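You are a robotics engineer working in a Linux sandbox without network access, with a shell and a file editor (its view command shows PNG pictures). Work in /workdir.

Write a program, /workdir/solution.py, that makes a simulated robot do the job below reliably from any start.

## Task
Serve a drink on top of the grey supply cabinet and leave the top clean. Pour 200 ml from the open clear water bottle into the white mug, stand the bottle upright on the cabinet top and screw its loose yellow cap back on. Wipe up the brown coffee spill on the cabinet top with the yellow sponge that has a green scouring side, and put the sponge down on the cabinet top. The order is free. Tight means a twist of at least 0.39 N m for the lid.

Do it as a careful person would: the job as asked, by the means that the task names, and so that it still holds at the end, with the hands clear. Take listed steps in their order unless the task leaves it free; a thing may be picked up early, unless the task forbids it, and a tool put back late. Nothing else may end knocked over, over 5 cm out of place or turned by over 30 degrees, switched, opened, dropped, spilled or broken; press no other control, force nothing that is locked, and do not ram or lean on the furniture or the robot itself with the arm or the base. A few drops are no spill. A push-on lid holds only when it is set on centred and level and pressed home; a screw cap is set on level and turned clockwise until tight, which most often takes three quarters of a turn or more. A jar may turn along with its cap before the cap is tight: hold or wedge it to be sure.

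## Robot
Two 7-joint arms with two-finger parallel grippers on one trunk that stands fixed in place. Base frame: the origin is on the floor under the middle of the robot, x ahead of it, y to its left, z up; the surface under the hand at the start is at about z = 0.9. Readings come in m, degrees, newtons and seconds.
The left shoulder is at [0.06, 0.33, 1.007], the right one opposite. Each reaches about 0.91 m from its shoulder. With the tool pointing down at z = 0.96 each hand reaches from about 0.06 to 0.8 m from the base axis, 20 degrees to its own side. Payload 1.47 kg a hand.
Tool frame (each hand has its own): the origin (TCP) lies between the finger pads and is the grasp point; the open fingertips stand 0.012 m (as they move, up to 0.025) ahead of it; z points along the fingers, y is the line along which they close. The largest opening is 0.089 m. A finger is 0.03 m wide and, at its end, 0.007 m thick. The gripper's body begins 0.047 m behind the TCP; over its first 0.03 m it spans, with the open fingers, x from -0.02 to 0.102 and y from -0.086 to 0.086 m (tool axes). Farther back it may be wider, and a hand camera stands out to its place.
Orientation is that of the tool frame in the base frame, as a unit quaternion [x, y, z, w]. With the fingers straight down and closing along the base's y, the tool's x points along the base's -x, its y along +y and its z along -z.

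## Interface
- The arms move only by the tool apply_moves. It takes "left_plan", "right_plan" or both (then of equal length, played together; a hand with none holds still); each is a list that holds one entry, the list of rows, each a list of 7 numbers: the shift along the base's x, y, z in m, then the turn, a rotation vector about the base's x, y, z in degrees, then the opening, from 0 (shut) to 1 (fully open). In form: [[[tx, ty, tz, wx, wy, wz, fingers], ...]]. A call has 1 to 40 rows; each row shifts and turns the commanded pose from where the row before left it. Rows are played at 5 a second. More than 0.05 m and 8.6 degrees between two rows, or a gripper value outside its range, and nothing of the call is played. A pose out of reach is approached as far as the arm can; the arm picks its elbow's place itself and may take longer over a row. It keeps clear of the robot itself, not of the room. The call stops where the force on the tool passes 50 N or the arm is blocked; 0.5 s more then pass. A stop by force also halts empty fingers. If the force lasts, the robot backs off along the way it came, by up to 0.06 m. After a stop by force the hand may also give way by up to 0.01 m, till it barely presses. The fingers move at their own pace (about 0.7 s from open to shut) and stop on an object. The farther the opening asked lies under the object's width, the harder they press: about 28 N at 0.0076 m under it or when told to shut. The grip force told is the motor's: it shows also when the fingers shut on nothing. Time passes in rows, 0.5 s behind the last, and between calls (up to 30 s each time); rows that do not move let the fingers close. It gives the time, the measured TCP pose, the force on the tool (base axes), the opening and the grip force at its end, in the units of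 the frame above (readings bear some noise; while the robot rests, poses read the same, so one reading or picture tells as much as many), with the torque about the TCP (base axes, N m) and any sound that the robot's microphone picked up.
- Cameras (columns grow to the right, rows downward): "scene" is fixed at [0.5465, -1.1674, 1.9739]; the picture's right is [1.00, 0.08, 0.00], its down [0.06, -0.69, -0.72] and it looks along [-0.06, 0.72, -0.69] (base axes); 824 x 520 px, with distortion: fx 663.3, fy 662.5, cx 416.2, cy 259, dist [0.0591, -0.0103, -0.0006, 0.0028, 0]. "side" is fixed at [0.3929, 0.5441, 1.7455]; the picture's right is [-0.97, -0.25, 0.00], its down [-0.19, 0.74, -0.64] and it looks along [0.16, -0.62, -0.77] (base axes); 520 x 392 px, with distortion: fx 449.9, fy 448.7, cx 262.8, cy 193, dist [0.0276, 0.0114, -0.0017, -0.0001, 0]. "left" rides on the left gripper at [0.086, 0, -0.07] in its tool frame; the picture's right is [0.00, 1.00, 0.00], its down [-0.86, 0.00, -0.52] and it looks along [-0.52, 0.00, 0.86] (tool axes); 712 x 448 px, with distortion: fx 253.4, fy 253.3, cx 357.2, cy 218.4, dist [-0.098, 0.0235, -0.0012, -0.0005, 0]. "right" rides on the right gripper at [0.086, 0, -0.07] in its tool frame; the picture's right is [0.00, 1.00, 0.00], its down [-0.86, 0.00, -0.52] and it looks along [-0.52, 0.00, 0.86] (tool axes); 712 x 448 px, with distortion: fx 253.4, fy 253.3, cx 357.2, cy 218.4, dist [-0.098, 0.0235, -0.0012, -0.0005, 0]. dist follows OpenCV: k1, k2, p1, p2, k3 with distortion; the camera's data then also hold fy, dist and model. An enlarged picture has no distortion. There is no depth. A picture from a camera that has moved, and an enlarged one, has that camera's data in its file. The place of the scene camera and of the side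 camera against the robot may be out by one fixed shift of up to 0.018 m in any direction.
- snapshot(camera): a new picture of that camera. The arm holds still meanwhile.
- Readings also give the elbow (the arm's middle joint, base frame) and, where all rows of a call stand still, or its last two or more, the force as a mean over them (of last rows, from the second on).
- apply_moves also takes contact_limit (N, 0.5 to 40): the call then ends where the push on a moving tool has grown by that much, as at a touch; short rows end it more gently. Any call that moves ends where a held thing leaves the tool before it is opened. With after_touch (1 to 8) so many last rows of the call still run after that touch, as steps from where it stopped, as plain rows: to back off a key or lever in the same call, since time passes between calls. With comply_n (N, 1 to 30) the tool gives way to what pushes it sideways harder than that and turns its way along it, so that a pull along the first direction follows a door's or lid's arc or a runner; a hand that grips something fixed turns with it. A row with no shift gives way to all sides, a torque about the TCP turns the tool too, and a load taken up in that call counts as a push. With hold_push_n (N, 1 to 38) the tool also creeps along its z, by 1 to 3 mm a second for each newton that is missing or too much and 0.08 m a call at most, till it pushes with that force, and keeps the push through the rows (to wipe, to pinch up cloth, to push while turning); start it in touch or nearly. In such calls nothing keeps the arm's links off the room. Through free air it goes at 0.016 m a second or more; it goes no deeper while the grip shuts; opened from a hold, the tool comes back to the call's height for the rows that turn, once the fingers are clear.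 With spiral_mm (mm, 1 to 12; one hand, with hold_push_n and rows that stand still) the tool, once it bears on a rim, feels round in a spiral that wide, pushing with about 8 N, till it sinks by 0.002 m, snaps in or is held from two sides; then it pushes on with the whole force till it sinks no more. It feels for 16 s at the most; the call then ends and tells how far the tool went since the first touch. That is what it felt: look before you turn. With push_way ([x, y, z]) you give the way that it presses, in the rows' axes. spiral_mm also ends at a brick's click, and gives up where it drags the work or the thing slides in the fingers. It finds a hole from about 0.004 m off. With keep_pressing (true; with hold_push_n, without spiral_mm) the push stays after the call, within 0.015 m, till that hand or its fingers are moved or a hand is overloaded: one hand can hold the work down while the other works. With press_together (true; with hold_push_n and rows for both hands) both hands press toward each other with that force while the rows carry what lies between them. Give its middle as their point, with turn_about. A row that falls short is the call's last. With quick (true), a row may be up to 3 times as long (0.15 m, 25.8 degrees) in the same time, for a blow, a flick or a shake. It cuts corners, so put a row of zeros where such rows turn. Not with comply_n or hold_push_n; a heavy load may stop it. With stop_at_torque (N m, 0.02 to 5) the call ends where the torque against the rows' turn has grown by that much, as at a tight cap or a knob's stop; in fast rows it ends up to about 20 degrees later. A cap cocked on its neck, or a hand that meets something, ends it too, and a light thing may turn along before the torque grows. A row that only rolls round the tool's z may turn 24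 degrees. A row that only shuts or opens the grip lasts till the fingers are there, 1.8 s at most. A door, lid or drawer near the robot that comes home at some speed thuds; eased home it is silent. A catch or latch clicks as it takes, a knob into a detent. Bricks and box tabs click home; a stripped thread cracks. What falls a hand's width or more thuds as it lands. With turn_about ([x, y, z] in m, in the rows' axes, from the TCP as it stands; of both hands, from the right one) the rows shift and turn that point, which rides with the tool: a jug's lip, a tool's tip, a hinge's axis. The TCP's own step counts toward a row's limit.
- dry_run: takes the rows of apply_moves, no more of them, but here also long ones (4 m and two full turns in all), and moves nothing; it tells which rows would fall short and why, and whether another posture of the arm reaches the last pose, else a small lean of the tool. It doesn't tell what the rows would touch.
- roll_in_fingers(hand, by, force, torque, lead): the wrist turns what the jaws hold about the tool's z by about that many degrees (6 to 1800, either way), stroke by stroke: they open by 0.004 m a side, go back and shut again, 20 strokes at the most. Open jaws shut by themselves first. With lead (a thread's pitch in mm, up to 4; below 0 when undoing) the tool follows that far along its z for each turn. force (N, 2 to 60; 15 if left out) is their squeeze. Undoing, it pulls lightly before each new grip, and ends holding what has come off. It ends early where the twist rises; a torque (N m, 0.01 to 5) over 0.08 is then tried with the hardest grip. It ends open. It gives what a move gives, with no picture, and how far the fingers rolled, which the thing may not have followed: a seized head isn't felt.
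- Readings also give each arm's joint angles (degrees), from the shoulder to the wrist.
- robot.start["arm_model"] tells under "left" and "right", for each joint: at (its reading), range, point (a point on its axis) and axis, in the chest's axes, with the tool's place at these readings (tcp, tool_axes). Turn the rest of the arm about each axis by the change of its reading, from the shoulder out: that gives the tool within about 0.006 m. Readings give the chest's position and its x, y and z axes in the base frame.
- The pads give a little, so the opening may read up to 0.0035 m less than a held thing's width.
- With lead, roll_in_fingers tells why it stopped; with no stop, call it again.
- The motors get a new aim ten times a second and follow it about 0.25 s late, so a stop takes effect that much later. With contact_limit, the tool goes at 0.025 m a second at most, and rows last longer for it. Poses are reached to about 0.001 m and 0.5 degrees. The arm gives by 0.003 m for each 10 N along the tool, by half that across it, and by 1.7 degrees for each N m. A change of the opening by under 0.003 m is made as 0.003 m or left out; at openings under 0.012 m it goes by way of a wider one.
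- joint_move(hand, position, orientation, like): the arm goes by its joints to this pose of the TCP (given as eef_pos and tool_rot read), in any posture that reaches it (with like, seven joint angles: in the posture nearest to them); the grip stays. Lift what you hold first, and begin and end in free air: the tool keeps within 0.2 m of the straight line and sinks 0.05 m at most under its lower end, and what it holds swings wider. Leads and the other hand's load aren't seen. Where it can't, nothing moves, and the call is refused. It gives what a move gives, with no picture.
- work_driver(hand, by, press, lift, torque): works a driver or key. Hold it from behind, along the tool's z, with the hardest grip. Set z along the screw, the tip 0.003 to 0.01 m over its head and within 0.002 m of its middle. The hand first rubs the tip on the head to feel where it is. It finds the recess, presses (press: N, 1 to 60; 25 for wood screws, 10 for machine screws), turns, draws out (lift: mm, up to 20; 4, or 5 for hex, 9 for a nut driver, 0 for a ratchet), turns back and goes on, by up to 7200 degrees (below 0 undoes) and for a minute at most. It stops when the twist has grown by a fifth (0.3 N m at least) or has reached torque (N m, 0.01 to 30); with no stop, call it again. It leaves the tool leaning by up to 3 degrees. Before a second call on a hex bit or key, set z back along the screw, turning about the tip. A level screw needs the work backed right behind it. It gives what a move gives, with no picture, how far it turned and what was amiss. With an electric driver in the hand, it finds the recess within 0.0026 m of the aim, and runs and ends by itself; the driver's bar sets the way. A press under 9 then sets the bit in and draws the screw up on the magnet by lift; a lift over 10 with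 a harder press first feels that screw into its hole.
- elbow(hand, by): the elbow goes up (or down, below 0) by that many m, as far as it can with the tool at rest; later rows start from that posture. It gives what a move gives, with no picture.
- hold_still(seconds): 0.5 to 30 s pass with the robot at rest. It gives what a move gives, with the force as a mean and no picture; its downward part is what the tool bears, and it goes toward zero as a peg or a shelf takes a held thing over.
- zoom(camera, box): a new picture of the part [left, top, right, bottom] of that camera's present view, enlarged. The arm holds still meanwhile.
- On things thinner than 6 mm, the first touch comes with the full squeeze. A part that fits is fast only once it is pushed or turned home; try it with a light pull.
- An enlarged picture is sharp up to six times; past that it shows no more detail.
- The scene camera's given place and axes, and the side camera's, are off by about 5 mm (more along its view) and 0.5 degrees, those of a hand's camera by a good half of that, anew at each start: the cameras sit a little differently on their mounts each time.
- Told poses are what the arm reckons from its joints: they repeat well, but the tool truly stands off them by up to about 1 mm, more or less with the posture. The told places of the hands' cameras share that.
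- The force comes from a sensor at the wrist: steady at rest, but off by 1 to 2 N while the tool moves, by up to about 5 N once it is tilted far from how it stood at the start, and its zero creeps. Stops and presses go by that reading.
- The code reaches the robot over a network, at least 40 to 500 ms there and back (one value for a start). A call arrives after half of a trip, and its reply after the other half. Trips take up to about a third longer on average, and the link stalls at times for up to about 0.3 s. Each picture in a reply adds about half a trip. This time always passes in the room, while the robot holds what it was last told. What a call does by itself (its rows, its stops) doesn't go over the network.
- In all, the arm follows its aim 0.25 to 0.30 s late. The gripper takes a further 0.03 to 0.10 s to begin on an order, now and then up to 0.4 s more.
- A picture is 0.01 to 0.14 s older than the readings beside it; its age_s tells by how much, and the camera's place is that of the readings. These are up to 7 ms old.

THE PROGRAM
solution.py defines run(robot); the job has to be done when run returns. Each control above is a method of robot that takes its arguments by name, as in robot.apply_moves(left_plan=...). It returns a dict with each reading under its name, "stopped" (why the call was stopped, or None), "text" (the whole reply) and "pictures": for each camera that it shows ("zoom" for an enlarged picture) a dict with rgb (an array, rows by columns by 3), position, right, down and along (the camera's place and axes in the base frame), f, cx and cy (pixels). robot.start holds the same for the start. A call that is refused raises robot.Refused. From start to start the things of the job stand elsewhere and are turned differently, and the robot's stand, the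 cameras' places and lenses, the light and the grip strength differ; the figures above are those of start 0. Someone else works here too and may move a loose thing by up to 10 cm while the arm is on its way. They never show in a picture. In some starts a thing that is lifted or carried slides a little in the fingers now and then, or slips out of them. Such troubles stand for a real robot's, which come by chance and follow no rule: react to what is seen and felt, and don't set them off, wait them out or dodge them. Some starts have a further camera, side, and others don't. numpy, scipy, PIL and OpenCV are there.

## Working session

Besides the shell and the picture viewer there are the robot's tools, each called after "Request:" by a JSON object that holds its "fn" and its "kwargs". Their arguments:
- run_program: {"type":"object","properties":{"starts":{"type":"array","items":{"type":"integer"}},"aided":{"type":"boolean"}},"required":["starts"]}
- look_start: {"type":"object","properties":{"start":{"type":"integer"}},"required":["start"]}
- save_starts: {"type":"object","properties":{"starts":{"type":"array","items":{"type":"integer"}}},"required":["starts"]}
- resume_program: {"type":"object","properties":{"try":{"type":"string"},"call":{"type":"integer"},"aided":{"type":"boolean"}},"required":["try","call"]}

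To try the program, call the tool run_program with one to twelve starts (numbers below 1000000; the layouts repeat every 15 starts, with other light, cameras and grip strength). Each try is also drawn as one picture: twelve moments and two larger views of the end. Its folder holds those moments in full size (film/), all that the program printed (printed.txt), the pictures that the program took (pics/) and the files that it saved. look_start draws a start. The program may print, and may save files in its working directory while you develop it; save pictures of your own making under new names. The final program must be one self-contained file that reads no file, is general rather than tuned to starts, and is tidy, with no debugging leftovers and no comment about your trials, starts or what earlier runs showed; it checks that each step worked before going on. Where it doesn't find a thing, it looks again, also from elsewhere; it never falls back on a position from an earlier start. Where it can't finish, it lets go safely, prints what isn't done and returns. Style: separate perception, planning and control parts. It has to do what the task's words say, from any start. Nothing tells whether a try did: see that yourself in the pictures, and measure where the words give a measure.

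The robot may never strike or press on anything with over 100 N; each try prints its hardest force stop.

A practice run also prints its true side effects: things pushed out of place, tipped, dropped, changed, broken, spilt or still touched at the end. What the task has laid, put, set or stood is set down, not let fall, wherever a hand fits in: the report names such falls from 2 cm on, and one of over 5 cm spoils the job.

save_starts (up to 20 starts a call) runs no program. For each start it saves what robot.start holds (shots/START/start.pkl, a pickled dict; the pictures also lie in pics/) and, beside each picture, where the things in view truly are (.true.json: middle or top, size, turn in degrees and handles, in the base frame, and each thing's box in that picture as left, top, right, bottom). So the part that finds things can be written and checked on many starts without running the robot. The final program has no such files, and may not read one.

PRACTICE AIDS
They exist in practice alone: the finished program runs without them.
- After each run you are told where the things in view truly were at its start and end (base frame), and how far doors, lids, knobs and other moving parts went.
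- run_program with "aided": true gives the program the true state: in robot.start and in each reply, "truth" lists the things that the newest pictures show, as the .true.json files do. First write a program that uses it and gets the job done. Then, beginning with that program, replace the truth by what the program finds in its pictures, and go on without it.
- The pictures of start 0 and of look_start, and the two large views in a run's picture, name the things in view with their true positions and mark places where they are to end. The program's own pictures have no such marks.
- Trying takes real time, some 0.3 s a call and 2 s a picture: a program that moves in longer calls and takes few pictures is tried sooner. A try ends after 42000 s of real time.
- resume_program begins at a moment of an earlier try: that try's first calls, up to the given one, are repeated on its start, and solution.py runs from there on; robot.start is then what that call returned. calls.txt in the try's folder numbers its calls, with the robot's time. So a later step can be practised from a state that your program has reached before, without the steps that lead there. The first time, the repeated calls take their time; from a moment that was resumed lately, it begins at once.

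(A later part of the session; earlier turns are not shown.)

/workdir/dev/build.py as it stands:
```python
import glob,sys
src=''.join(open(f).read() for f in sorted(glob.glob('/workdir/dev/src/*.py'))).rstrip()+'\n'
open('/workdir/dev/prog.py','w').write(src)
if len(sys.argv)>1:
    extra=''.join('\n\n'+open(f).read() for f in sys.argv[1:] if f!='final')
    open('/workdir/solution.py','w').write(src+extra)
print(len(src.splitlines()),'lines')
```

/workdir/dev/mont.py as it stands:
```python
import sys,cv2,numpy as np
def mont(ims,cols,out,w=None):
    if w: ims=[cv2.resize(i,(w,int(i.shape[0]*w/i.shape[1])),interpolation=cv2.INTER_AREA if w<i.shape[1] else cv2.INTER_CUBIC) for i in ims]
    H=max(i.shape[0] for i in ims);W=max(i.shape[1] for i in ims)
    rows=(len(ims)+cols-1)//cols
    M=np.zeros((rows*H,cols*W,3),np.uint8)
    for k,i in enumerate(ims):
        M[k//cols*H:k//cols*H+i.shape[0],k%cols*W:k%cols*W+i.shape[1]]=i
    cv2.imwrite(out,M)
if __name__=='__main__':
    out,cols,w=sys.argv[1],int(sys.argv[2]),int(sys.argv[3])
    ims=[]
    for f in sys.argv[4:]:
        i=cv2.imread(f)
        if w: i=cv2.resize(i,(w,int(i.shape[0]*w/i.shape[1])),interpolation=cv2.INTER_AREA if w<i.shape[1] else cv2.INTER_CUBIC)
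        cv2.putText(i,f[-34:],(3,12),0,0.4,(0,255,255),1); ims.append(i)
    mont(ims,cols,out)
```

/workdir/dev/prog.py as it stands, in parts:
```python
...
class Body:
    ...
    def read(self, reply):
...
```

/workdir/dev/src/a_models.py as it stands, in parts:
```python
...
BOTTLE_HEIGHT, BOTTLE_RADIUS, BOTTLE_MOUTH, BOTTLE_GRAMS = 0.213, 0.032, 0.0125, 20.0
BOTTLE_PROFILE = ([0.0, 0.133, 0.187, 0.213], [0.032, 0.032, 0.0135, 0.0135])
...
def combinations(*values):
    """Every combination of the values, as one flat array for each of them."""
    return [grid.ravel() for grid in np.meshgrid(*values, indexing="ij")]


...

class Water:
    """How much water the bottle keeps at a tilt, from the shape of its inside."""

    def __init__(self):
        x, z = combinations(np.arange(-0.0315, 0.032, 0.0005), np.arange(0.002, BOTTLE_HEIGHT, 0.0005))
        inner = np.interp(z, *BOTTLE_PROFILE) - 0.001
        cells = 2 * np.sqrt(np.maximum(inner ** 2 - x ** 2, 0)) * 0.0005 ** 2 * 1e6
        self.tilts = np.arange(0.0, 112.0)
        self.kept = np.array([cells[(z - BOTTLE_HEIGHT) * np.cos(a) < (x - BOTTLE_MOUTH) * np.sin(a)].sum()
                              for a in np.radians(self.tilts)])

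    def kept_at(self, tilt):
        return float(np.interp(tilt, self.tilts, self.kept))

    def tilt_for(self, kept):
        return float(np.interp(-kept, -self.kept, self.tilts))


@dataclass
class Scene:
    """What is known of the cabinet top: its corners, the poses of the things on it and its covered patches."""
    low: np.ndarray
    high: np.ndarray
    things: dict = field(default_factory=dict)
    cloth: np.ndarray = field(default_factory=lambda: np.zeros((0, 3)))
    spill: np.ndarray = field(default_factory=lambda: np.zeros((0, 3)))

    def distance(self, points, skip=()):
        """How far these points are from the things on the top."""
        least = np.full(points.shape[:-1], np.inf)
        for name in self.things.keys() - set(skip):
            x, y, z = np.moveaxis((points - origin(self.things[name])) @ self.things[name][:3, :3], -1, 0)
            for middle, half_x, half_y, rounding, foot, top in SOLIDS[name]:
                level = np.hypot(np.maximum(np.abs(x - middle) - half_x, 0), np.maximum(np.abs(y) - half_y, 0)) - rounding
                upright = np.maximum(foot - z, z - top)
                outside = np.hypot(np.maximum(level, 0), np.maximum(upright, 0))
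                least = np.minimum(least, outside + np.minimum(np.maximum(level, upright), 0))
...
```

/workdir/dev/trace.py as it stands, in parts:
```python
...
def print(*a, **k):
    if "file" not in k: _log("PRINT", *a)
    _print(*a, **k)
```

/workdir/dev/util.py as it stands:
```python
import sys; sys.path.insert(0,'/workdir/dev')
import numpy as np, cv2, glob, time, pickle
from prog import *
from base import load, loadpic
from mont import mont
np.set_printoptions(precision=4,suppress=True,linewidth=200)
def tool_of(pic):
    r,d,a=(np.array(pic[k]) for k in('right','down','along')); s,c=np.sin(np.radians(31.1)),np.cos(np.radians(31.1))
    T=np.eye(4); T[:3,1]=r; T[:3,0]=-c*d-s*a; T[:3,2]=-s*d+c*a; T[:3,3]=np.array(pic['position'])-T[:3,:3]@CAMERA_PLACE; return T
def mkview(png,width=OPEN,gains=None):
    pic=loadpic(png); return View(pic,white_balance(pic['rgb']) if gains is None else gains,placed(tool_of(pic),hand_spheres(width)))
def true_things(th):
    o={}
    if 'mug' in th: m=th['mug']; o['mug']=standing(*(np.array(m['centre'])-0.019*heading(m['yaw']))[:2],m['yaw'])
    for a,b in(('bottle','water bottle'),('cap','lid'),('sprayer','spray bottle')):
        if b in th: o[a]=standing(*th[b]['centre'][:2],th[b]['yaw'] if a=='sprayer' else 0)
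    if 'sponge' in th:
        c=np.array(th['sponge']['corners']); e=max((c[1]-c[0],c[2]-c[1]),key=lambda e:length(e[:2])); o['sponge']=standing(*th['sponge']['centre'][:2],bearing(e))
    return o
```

View /workdir/runs/016_start1/film.png

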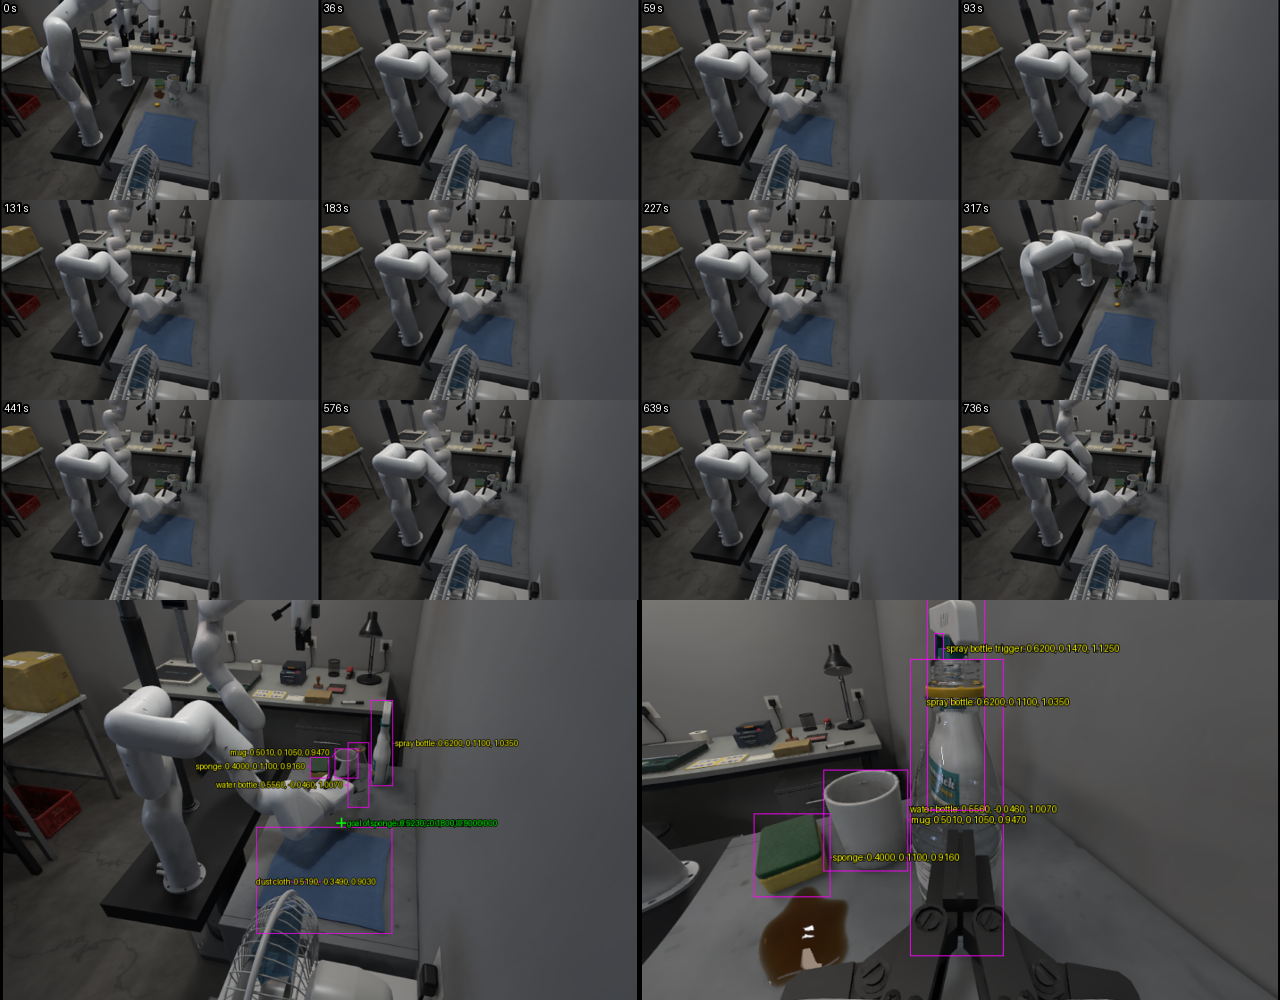

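```bash
cd /workdir
sed -n '1,60p' runs/016_start1/calls.txt | cut -c1-150; wc -l runs/016_start1/calls.txt; grep -n 'w0.05' data/015/trace.txt | awk '{for(i=1;i<=NF;i++) if($i ~ /^w0/) printf "%s%s ", $1, $i} END{print ""}'
cat > solution.py <<'E'
def run(robot):
    r = robot.hold_still(seconds=0.5)
    print(r["right_gripper_width"], r["right_gripper_force"])
E
```

```text
1 1.2 s apply_moves
2 2.5 s apply_moves
3 2.5 s snapshot
4 2.6 s snapshot
5 3.2 s snapshot
6 3.3 s snapshot
7 3.8 s dry_run
8 5.4 s apply_moves
9 5.6 s dry_run
10 9.6 s apply_moves
11 9.7 s snapshot
12 9.8 s snapshot
13 10.2 s zoom
14 11.0 s apply_moves
15 15.6 s apply_moves
16 15.7 s zoom
17 17.8 s hold_still
18 19.7 s apply_moves
19 19.8 s zoom
20 21.1 s apply_moves
21 23.1 s hold_still
22 24.3 s apply_moves
23 25.5 s apply_moves
24 26.3 s apply_moves
25 27.3 s apply_moves
26 29.4 s hold_still
27 31.1 s apply_moves
28 32.3 s apply_moves
29 34.4 s hold_still
30 35.6 s apply_moves
31 36.8 s apply_moves
32 37.6 s apply_moves
33 38.7 s apply_moves
34 40.8 s hold_still
35 42.5 s apply_moves
36 43.7 s apply_moves
37 45.8 s hold_still
38 47.0 s apply_moves
39 48.2 s apply_moves
40 49.0 s apply_moves
41 49.8 s apply_moves
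42 51.8 s hold_still
43 53.6 s apply_moves
44 54.7 s apply_moves
45 56.8 s hold_still
46 58.0 s apply_moves
47 59.2 s apply_moves
48 60.0 s apply_moves
49 60.8 s apply_moves
50 62.9 s hold_still
51 64.8 s apply_moves
52 65.8 s apply_moves
53 67.8 s hold_still
54 69.0 s apply_moves
55 70.5 s apply_moves
56 71.2 s apply_moves
57 72.2 s apply_moves
58 74.3 s hold_still
59 76.0 s apply_moves
60 77.2 s apply_moves
482 runs/016_start1/calls.txt
90:[62w0.0555 97:[66w0.0549 98:[67w0.0549 102:[70w0.0549 103:[71w0.0549 104:[72w0.0549 113:[79w0.0549 118:[82w0.0549 119:[83w0.0549 125:[87w0.0549 131:[91w0.0549 137:[95w0.0549 143:[99w0.0549 144:[101w0.0549 152:[107w0.0549 153:[108w0.0549 154:[109w0.0549 158:[112w0.0549 160:[113w0.0549 195:[135w0.0533 196:[136w0.0533 197:[137w0.0533 205:[141w0.0533 206:[142w0.0533 230:[158w0.0542 247:[166w0.0533 248:[167w0.0533 250:[169w0.0533 251:[170w0.0533 252:[171w0.0533 
```

Request:
{"fn": "resume_program", "kwargs": {"try": "016_start1", "call": 43}}

```text
start 1: the program ran to its end; ended at 55 s after 1 calls; force stops 0; side effects: water bottle is still touched; sponge was laid on the spill, not wiped over it; picture: runs/017_start1/film.png
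truly, at the start (base frame, m): water bottle middle [0.537, -0.092, 1.006], turned 162.0 degrees; mug middle [0.501, 0.105, 0.947], turned 88.0 degrees; supply cabinet top top [0.523, -0.18, 0.9], turned -90.0 degrees; sponge middle [0.4, 0.11, 0.916]; spray bottle trigger middle [0.62, 0.147, 1.125], turned to -0.0 degrees (shut 0.0, open 20.0); spray bottle middle [0.62, 0.11, 1.035], turned -90.0 degrees; lid middle [0.43, -0.12, 0.906], turned 90.0 degrees
truly, at the end (base frame, m): water bottle middle [0.538, -0.091, 1.007], turned 162.0 degrees; mug middle [0.501, 0.105, 0.947], turned 88.0 degrees; supply cabinet top top [0.523, -0.18, 0.9], turned -90.0 degrees; sponge middle [0.4, 0.11, 0.916]; lid middle [0.43, -0.12, 0.906], turned 90.0 degrees; spray bottle middle [0.62, 0.11, 1.035], turned -90.0 degrees; dust cloth middle [0.519, -0.349, 0.903], its own corners [[0.674, -0.508, 0.903], [0.677, -0.205, 0.903], [0.373, -0.197, 0.904], [0.371, -0.499, 0.904]], 100% lying open; spray bottle trigger middle [0.62, 0.147, 1.125], turned to -0.0 degrees (shut 0.0, open 20.0)
truly, parts that move: spray bottle trigger turns from 0 (shut) to 20 (open) degrees: -0 at the start, -0 to -0 on the way, -0 at the end
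0.0536 25.9
```

Request:
{"fn": "resume_program", "kwargs": {"try": "016_start1", "call": 100}}

```text
start 1: the program ran to its end; ended at 134 s after 1 calls; force stops 0; side effects: water bottle broken; water bottle is still touched; sponge was laid on the spill, not wiped over it; picture: runs/018_start1/film.png
truly, at the start (base frame, m): water bottle middle [0.537, -0.092, 1.006], turned 162.0 degrees; mug middle [0.501, 0.105, 0.947], turned 88.0 degrees; supply cabinet top top [0.523, -0.18, 0.9], turned -90.0 degrees; sponge middle [0.4, 0.11, 0.916]; spray bottle trigger middle [0.62, 0.147, 1.125], turned to -0.0 degrees (shut 0.0, open 20.0); spray bottle middle [0.62, 0.11, 1.035], turned -90.0 degrees; lid middle [0.43, -0.12, 0.906], turned 90.0 degrees
truly, at the end (base frame, m): water bottle middle [0.538, -0.091, 1.018], turned 165.0 degrees; mug middle [0.501, 0.105, 0.947], turned 88.0 degrees; supply cabinet top top [0.523, -0.18, 0.9], turned -90.0 degrees; sponge middle [0.4, 0.11, 0.916]; lid middle [0.43, -0.12, 0.906], turned 90.0 degrees; spray bottle middle [0.62, 0.11, 1.035], turned -90.0 degrees; spray bottle trigger middle [0.62, 0.147, 1.125], turned to -0.0 degrees (shut 0.0, open 20.0); dust cloth middle [0.519, -0.349, 0.903], its own corners [[0.674, -0.508, 0.903], [0.677, -0.205, 0.903], [0.373, -0.197, 0.904], [0.371, -0.499, 0.904]], 100% lying open
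truly, parts that move: spray bottle trigger turns from 0 (shut) to 20 (open) degrees: -0 at the start, -0 to -0 on the way, -0 at the end
0.0524 27.3
```

```bash
cd /workdir
cat > solution.py <<'E'
def run(robot):
    print(list(robot.start))
    def ask(w):
        robot.apply_moves(right_plan=[[[0,0,0,0,0,0,w/0.0887]]*2])
        r = robot.hold_still(seconds=1)
        return f"{w*1e3:.1f}:{r['right_gripper_width']*1e3:.1f}/{r['right_gripper_force']}"
    for seq in ((66,62.5,59),(62.5,),(61,),(60,),(59,),(58,),(57,),(57,),(57,),(56,),(56,),(56,),(55,),(55,),(55,),(62.5,59),(54,),(54,),(54,),(62.5,59),(52,),(52,),(52,),(62.5,59)):
        print(*[ask(w/1e3) for w in seq]); ask(0.072)
E
```

```text
(no output)
```

Request:
{"fn": "resume_program", "kwargs": {"try": "016_start1", "call": 17}}

```text
start 1: the program ran to its end; ended at 174 s after 106 calls; force stops 0; side effects: sponge was laid on the spill, not wiped over it; picture: runs/019_start1/film.png
truly, at the start (base frame, m): water bottle middle [0.537, -0.092, 1.006], turned 162.0 degrees; mug middle [0.501, 0.105, 0.947], turned 88.0 degrees; supply cabinet top top [0.523, -0.18, 0.9], turned -90.0 degrees; sponge middle [0.4, 0.11, 0.916]; spray bottle trigger middle [0.62, 0.147, 1.125], turned to -0.0 degrees (shut 0.0, open 20.0); spray bottle middle [0.62, 0.11, 1.035], turned -90.0 degrees; lid middle [0.43, -0.12, 0.906], turned 90.0 degrees
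truly, at the end (base frame, m): water bottle middle [0.539, -0.087, 1.006], turned 167.0 degrees; mug middle [0.501, 0.105, 0.947], turned 88.0 degrees; supply cabinet top top [0.523, -0.18, 0.9], turned -90.0 degrees; sponge middle [0.4, 0.11, 0.916]; lid middle [0.43, -0.12, 0.906], turned 90.0 degrees; spray bottle middle [0.62, 0.11, 1.035], turned -90.0 degrees; dust cloth middle [0.519, -0.349, 0.903], its own corners [[0.674, -0.508, 0.903], [0.677, -0.205, 0.903], [0.373, -0.197, 0.904], [0.371, -0.499, 0.904]], 100% lying open; spray bottle trigger middle [0.62, 0.147, 1.125], turned to -0.0 degrees (shut 0.0, open 20.0)
truly, parts that move: spray bottle trigger turns from 0 (shut) to 20 (open) degrees: -0 at the start, -0 to -0 on the way, -0 at the end
['stopped', 'text', 't', 'left_eef_pos', 'left_tool_rot', 'left_force', 'left_mean force', 'left_ft_torque', 'left_gripper_width', 'left_gripper_force', 'left_joint angles', 'left_elbow', 'right_eef_pos', 'right_tool_rot', 'right_force', 'right_mean force', 'right_ft_torque', 'right_gripper_width', 'right_gripper_force', 'right_joint angles', 'right_elbow', 'chest position', 'chest axes', 'pictures', 'arm_model']
66.0:66.0/0.1 62.5:63.2/0.2 59.0:60.5/5.6
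62.5:62.9/0.5
61.0:61.7/2.6
60.0:61.1/4.2
59.0:60.8/5.0
58.0:60.5/6.9
57.0:59.5/9.0
57.0:59.5/9.1
57.0:59.5/9.2
56.0:58.9/11.3
56.0:59.2/10.1
56.0:59.2/9.8
55.0:58.9/12.3
55.0:58.9/11.8
55.0:58.9/12.9
62.5:62.9/0.4 59.0:60.8/4.4
54.0:58.0/15.2
54.0:58.0/14.8
54.0:58.0/14.6
62.5:62.9/0.0 59.0:60.8/5.4
52.0:57.7/17.4
52.0:57.7/17.4
52.0:57.7/17.2
62.5:62.3/0.5 59.0:60.5/5.0
```

```bash
cd /workdir && cat > solution.py <<'E'
def run(robot):
    print(list(robot.start["pictures"]))
    def ask(w):
        robot.apply_moves(right_plan=[[[0,0,0,0,0,0,w/0.0887]]*2])
        r = robot.hold_still(seconds=1)
        return f"{w*1e3:.1f}:{r['right_gripper_width']*1e3:.1f}/{r['right_gripper_force']}"
    for w in (52,51,50,49,48,47,46,44,40):
        out=[]
        for k in range(4):
            out.append(ask(w/1e3)); ask(0.072)
        print(*out, '|', ask(.057)); ask(.072)
E
```

```text
(no output)
```

Request:
{"fn": "resume_program", "kwargs": {"try": "016_start1", "call": 17}}

```text
start 1: the program ran to its end; ended at 286 s after 180 calls; force stops 0; side effects: water bottle broken; sponge was laid on the spill, not wiped over it; picture: runs/020_start1/film.png
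truly, at the start (base frame, m): water bottle middle [0.537, -0.092, 1.006], turned 162.0 degrees; mug middle [0.501, 0.105, 0.947], turned 88.0 degrees; supply cabinet top top [0.523, -0.18, 0.9], turned -90.0 degrees; sponge middle [0.4, 0.11, 0.916]; spray bottle trigger middle [0.62, 0.147, 1.125], turned to -0.0 degrees (shut 0.0, open 20.0); spray bottle middle [0.62, 0.11, 1.035], turned -90.0 degrees; lid middle [0.43, -0.12, 0.906], turned 90.0 degrees
truly, at the end (base frame, m): water bottle middle [0.544, -0.079, 1.006], turned 170.0 degrees; mug middle [0.501, 0.105, 0.947], turned 88.0 degrees; supply cabinet top top [0.523, -0.18, 0.9], turned -90.0 degrees; sponge middle [0.4, 0.11, 0.916]; lid middle [0.43, -0.12, 0.906], turned 90.0 degrees; spray bottle middle [0.62, 0.11, 1.035], turned -90.0 degrees; dust cloth middle [0.519, -0.349, 0.903], its own corners [[0.674, -0.508, 0.903], [0.677, -0.205, 0.903], [0.373, -0.197, 0.904], [0.371, -0.499, 0.904]], 100% lying open; spray bottle trigger middle [0.62, 0.147, 1.125], turned to -0.0 degrees (shut 0.0, open 20.0)
truly, parts that move: spray bottle trigger turns from 0 (shut) to 20 (open) degrees: -0 at the start, -0 to -0 on the way, -0 at the end
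[]
52.0:58.0/17.4 52.0:58.0/17.3 52.0:57.7/17.7 52.0:58.0/17.7 | 57.0:59.5/9.1
51.0:57.3/18.3 51.0:57.3/17.8 51.0:57.3/17.8 51.0:57.3/17.7 | 57.0:59.5/6.4
50.0:56.4/18.4 50.0:56.1/19.9 50.0:56.1/18.0 50.0:56.1/18.1 | 57.0:58.9/5.2
49.0:55.5/21.6 49.0:55.2/18.6 49.0:54.9/21.2 49.0:54.9/21.2 | 57.0:58.0/4.7
48.0:53.9/25.0 48.0:53.9/22.8 48.0:53.9/21.2 48.0:53.9/20.5 | 57.0:58.0/2.5
47.0:53.3/25.1 47.0:53.3/25.6 47.0:52.7/25.6 47.0:53.3/23.2 | 57.0:57.7/2.1
46.0:52.7/26.1 46.0:52.7/25.7 46.0:52.7/25.8 46.0:52.7/25.2 | 57.0:58.0/1.7
44.0:52.7/24.7 44.0:52.7/23.0 44.0:52.7/25.0 44.0:52.7/23.4 | 57.0:57.7/1.6
40.0:51.5/27.9 40.0:51.5/27.7 40.0:51.5/27.5 40.0:51.5/28.5 | 57.0:57.3/0.6
```

```bash
cd /workdir
ls data/016/pics | grep zoom.png | tr '\n' ' '; cd data; python ../dev/mont.py ../view/a.png 4 400 015/pics/{097,103,108,113,118}_zoom.png $(ls 016/pics/*zoom.png | sed -n '5,11p')
```

```text
014_zoom.png 018_zoom.png 022_zoom.png 248_zoom.png 263_zoom.png 265_zoom.png 267_zoom.png 269_zoom.png 272_zoom.png 274_zoom.png 278_zoom.png 490_zoom.png 503_zoom.png 505_zoom.png 508_zoom.png 510_zoom.png 512_zoom.png 514_zoom.png 518_zoom.png 
```

View /workdir/view/a.png

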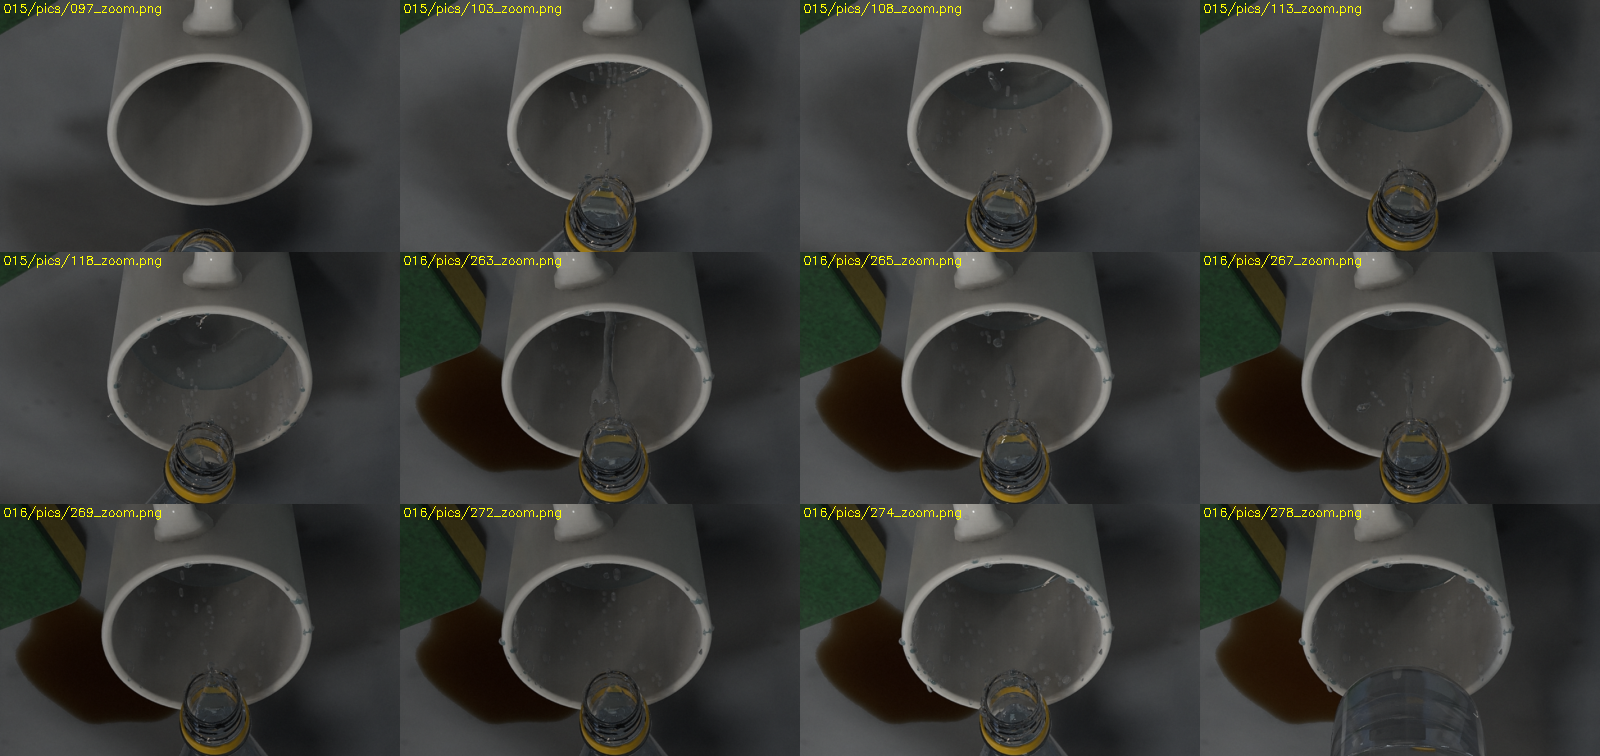

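```bash
cd /workdir && python - <<'E'
p='/workdir/dev/src/a_models.py'; s=open(p).read()
a=s.index('class Water:'); b=s.index('@dataclass\nclass Scene')
s=s[:a]+'''class Water:
    """The water in bottle and mug. It runs over the bottle's lip as over a weir: with the square of its head."""

    TILTS, HEADS = np.arange(0.0, 112.0), np.arange(0.0, 0.0201, 0.0005)
    WEIR = 1.5e5

    def __init__(self):
        x, z = combinations(np.arange(-0.0315, 0.032, 0.0005), np.arange(0.002, BOTTLE_HEIGHT, 0.0005))
        inner = np.interp(z, *BOTTLE_PROFILE) - 0.001
        cells = 2 * np.sqrt(np.maximum(inner ** 2 - x ** 2, 0)) * 0.0005 ** 2 * 1e6
        over_lip = ((z - BOTTLE_HEIGHT) * np.cos(a) - (x - BOTTLE_MOUTH) * np.sin(a) for a in np.radians(self.TILTS))
        self.volumes = np.array([np.histogram(heights, np.r_[-1, self.HEADS], weights=cells)[0].cumsum() for heights in over_lip])
        self.kept = self.served = 0.0

    def flow(self, tilt):
        """The millilitres a second that leave the bottle at this tilt."""
        volumes = [np.interp(tilt, self.TILTS, column) for column in self.volumes.T]
        return self.WEIR * np.interp(self.kept, volumes, self.HEADS) ** 2

    def tilt_for(self, flow, later=0.0):
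        """The tilt that gives this flow once so many more millilitres have left the bottle."""
        volumes = np.array([np.interp(np.sqrt(flow / self.WEIR), self.HEADS, row) for row in self.volumes])
        return float(np.interp(later - self.kept, -volumes, self.TILTS))

    def run(self, tilts, seconds):
        for tilt in tilts:
            poured = self.flow(tilt) * seconds / len(tilts)
            self.kept, self.served = self.kept - poured, self.served + poured

    def correct(self, level):
        """Takes in a reading of the mug: water that came faster than reckoned tells of a fuller bottle."""
        self.kept += 0.3 * (level - self.served)
        self.served = level


'''+s[b:]
open(p,'w').write(s)
E
python dev/build.py; cd dev; cat > t5.py <<'E'
from util import *
t=time.time(); w=Water(); print(time.time()-t, w.volumes[[0,40,60,70,75,80,85,90,95]][:,[0,8,16]])
for T in (380,395,410):
  for W in (1e5,1.5e5,2.2e5,3e5):
    w.WEIR=W; w.kept,w.served=T,0; out=[]
    w.run(np.linspace(74,81.6,40),7.6); w.run([81.6]*20,4.9); out.append(w.served)
    for a,b,tt in((81.6,85.6,9),(85.6,87.8,7.6),(87.8,88.2,6)):
        w.run([a]*5,1); w.run(np.linspace(a,b,20),b-a); w.run([b]*20,tt-1-(b-a)); out.append(w.served)
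    w.kept,w.served=T,0; o2=[]
    w.run(np.linspace(73.6,81.6,40),5.4); w.run([81.6]*3,.6); o2.append(w.served)
    for tt in (3,3,5,9,17): w.run([81.6]*20,tt); o2.append(w.served)
    print(T,W,np.round(out),np.round(o2))
print('obs 54 124 185 200 | ? 44 43 59 66 72')
E
python t5.py
```

```text
1560 lines
0.15963482856750488 [[493.6436 493.6436 493.6436]
 [488.6304 490.9642 492.6145]
 [480.656  486.3705 489.8688]
 [450.3543 466.5449 479.6249]
 [413.1747 437.7409 458.6688]
 [336.534  375.3251 410.8566]
 [225.5235 268.5529 311.9694]
 [116.4848 156.7252 199.7482]
 [ 27.0149  55.0536  90.3176]]
380 100000.0 [ 25.  87. 141. 168.] [ 8. 20. 28. 38. 48. 58.]
380 150000.0 [ 32. 102. 158. 182.] [11. 26. 36. 45. 55. 63.]
380 220000.0 [ 39. 116. 171. 193.] [16. 33. 43. 52. 60. 67.]
380 300000.0 [ 45. 125. 180. 200.] [20. 39. 49. 57. 64. 69.]
395 100000.0 [ 35. 100. 156. 182.] [13. 28. 38. 49. 61. 72.]
395 150000.0 [ 44. 117. 173. 197.] [18. 36. 47. 58. 69. 78.]
395 220000.0 [ 52. 130. 186. 208.] [24. 45. 56. 66. 75. 82.]
395 300000.0 [ 59. 140. 195. 215.] [29. 52. 62. 72. 79. 84.]
410 100000.0 [ 46. 114. 171. 197.] [19. 37. 49. 62. 75. 86.]
410 150000.0 [ 56. 131. 188. 212.] [26. 48. 60. 72. 83. 92.]
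410 220000.0 [ 66. 145. 201. 223.] [34. 58. 70. 80. 90. 97.]
410 300000.0 [ 73. 155. 210. 230.] [41. 65. 77. 86. 94. 99.]
obs 54 124 185 200 | ? 44 43 59 66 72
```

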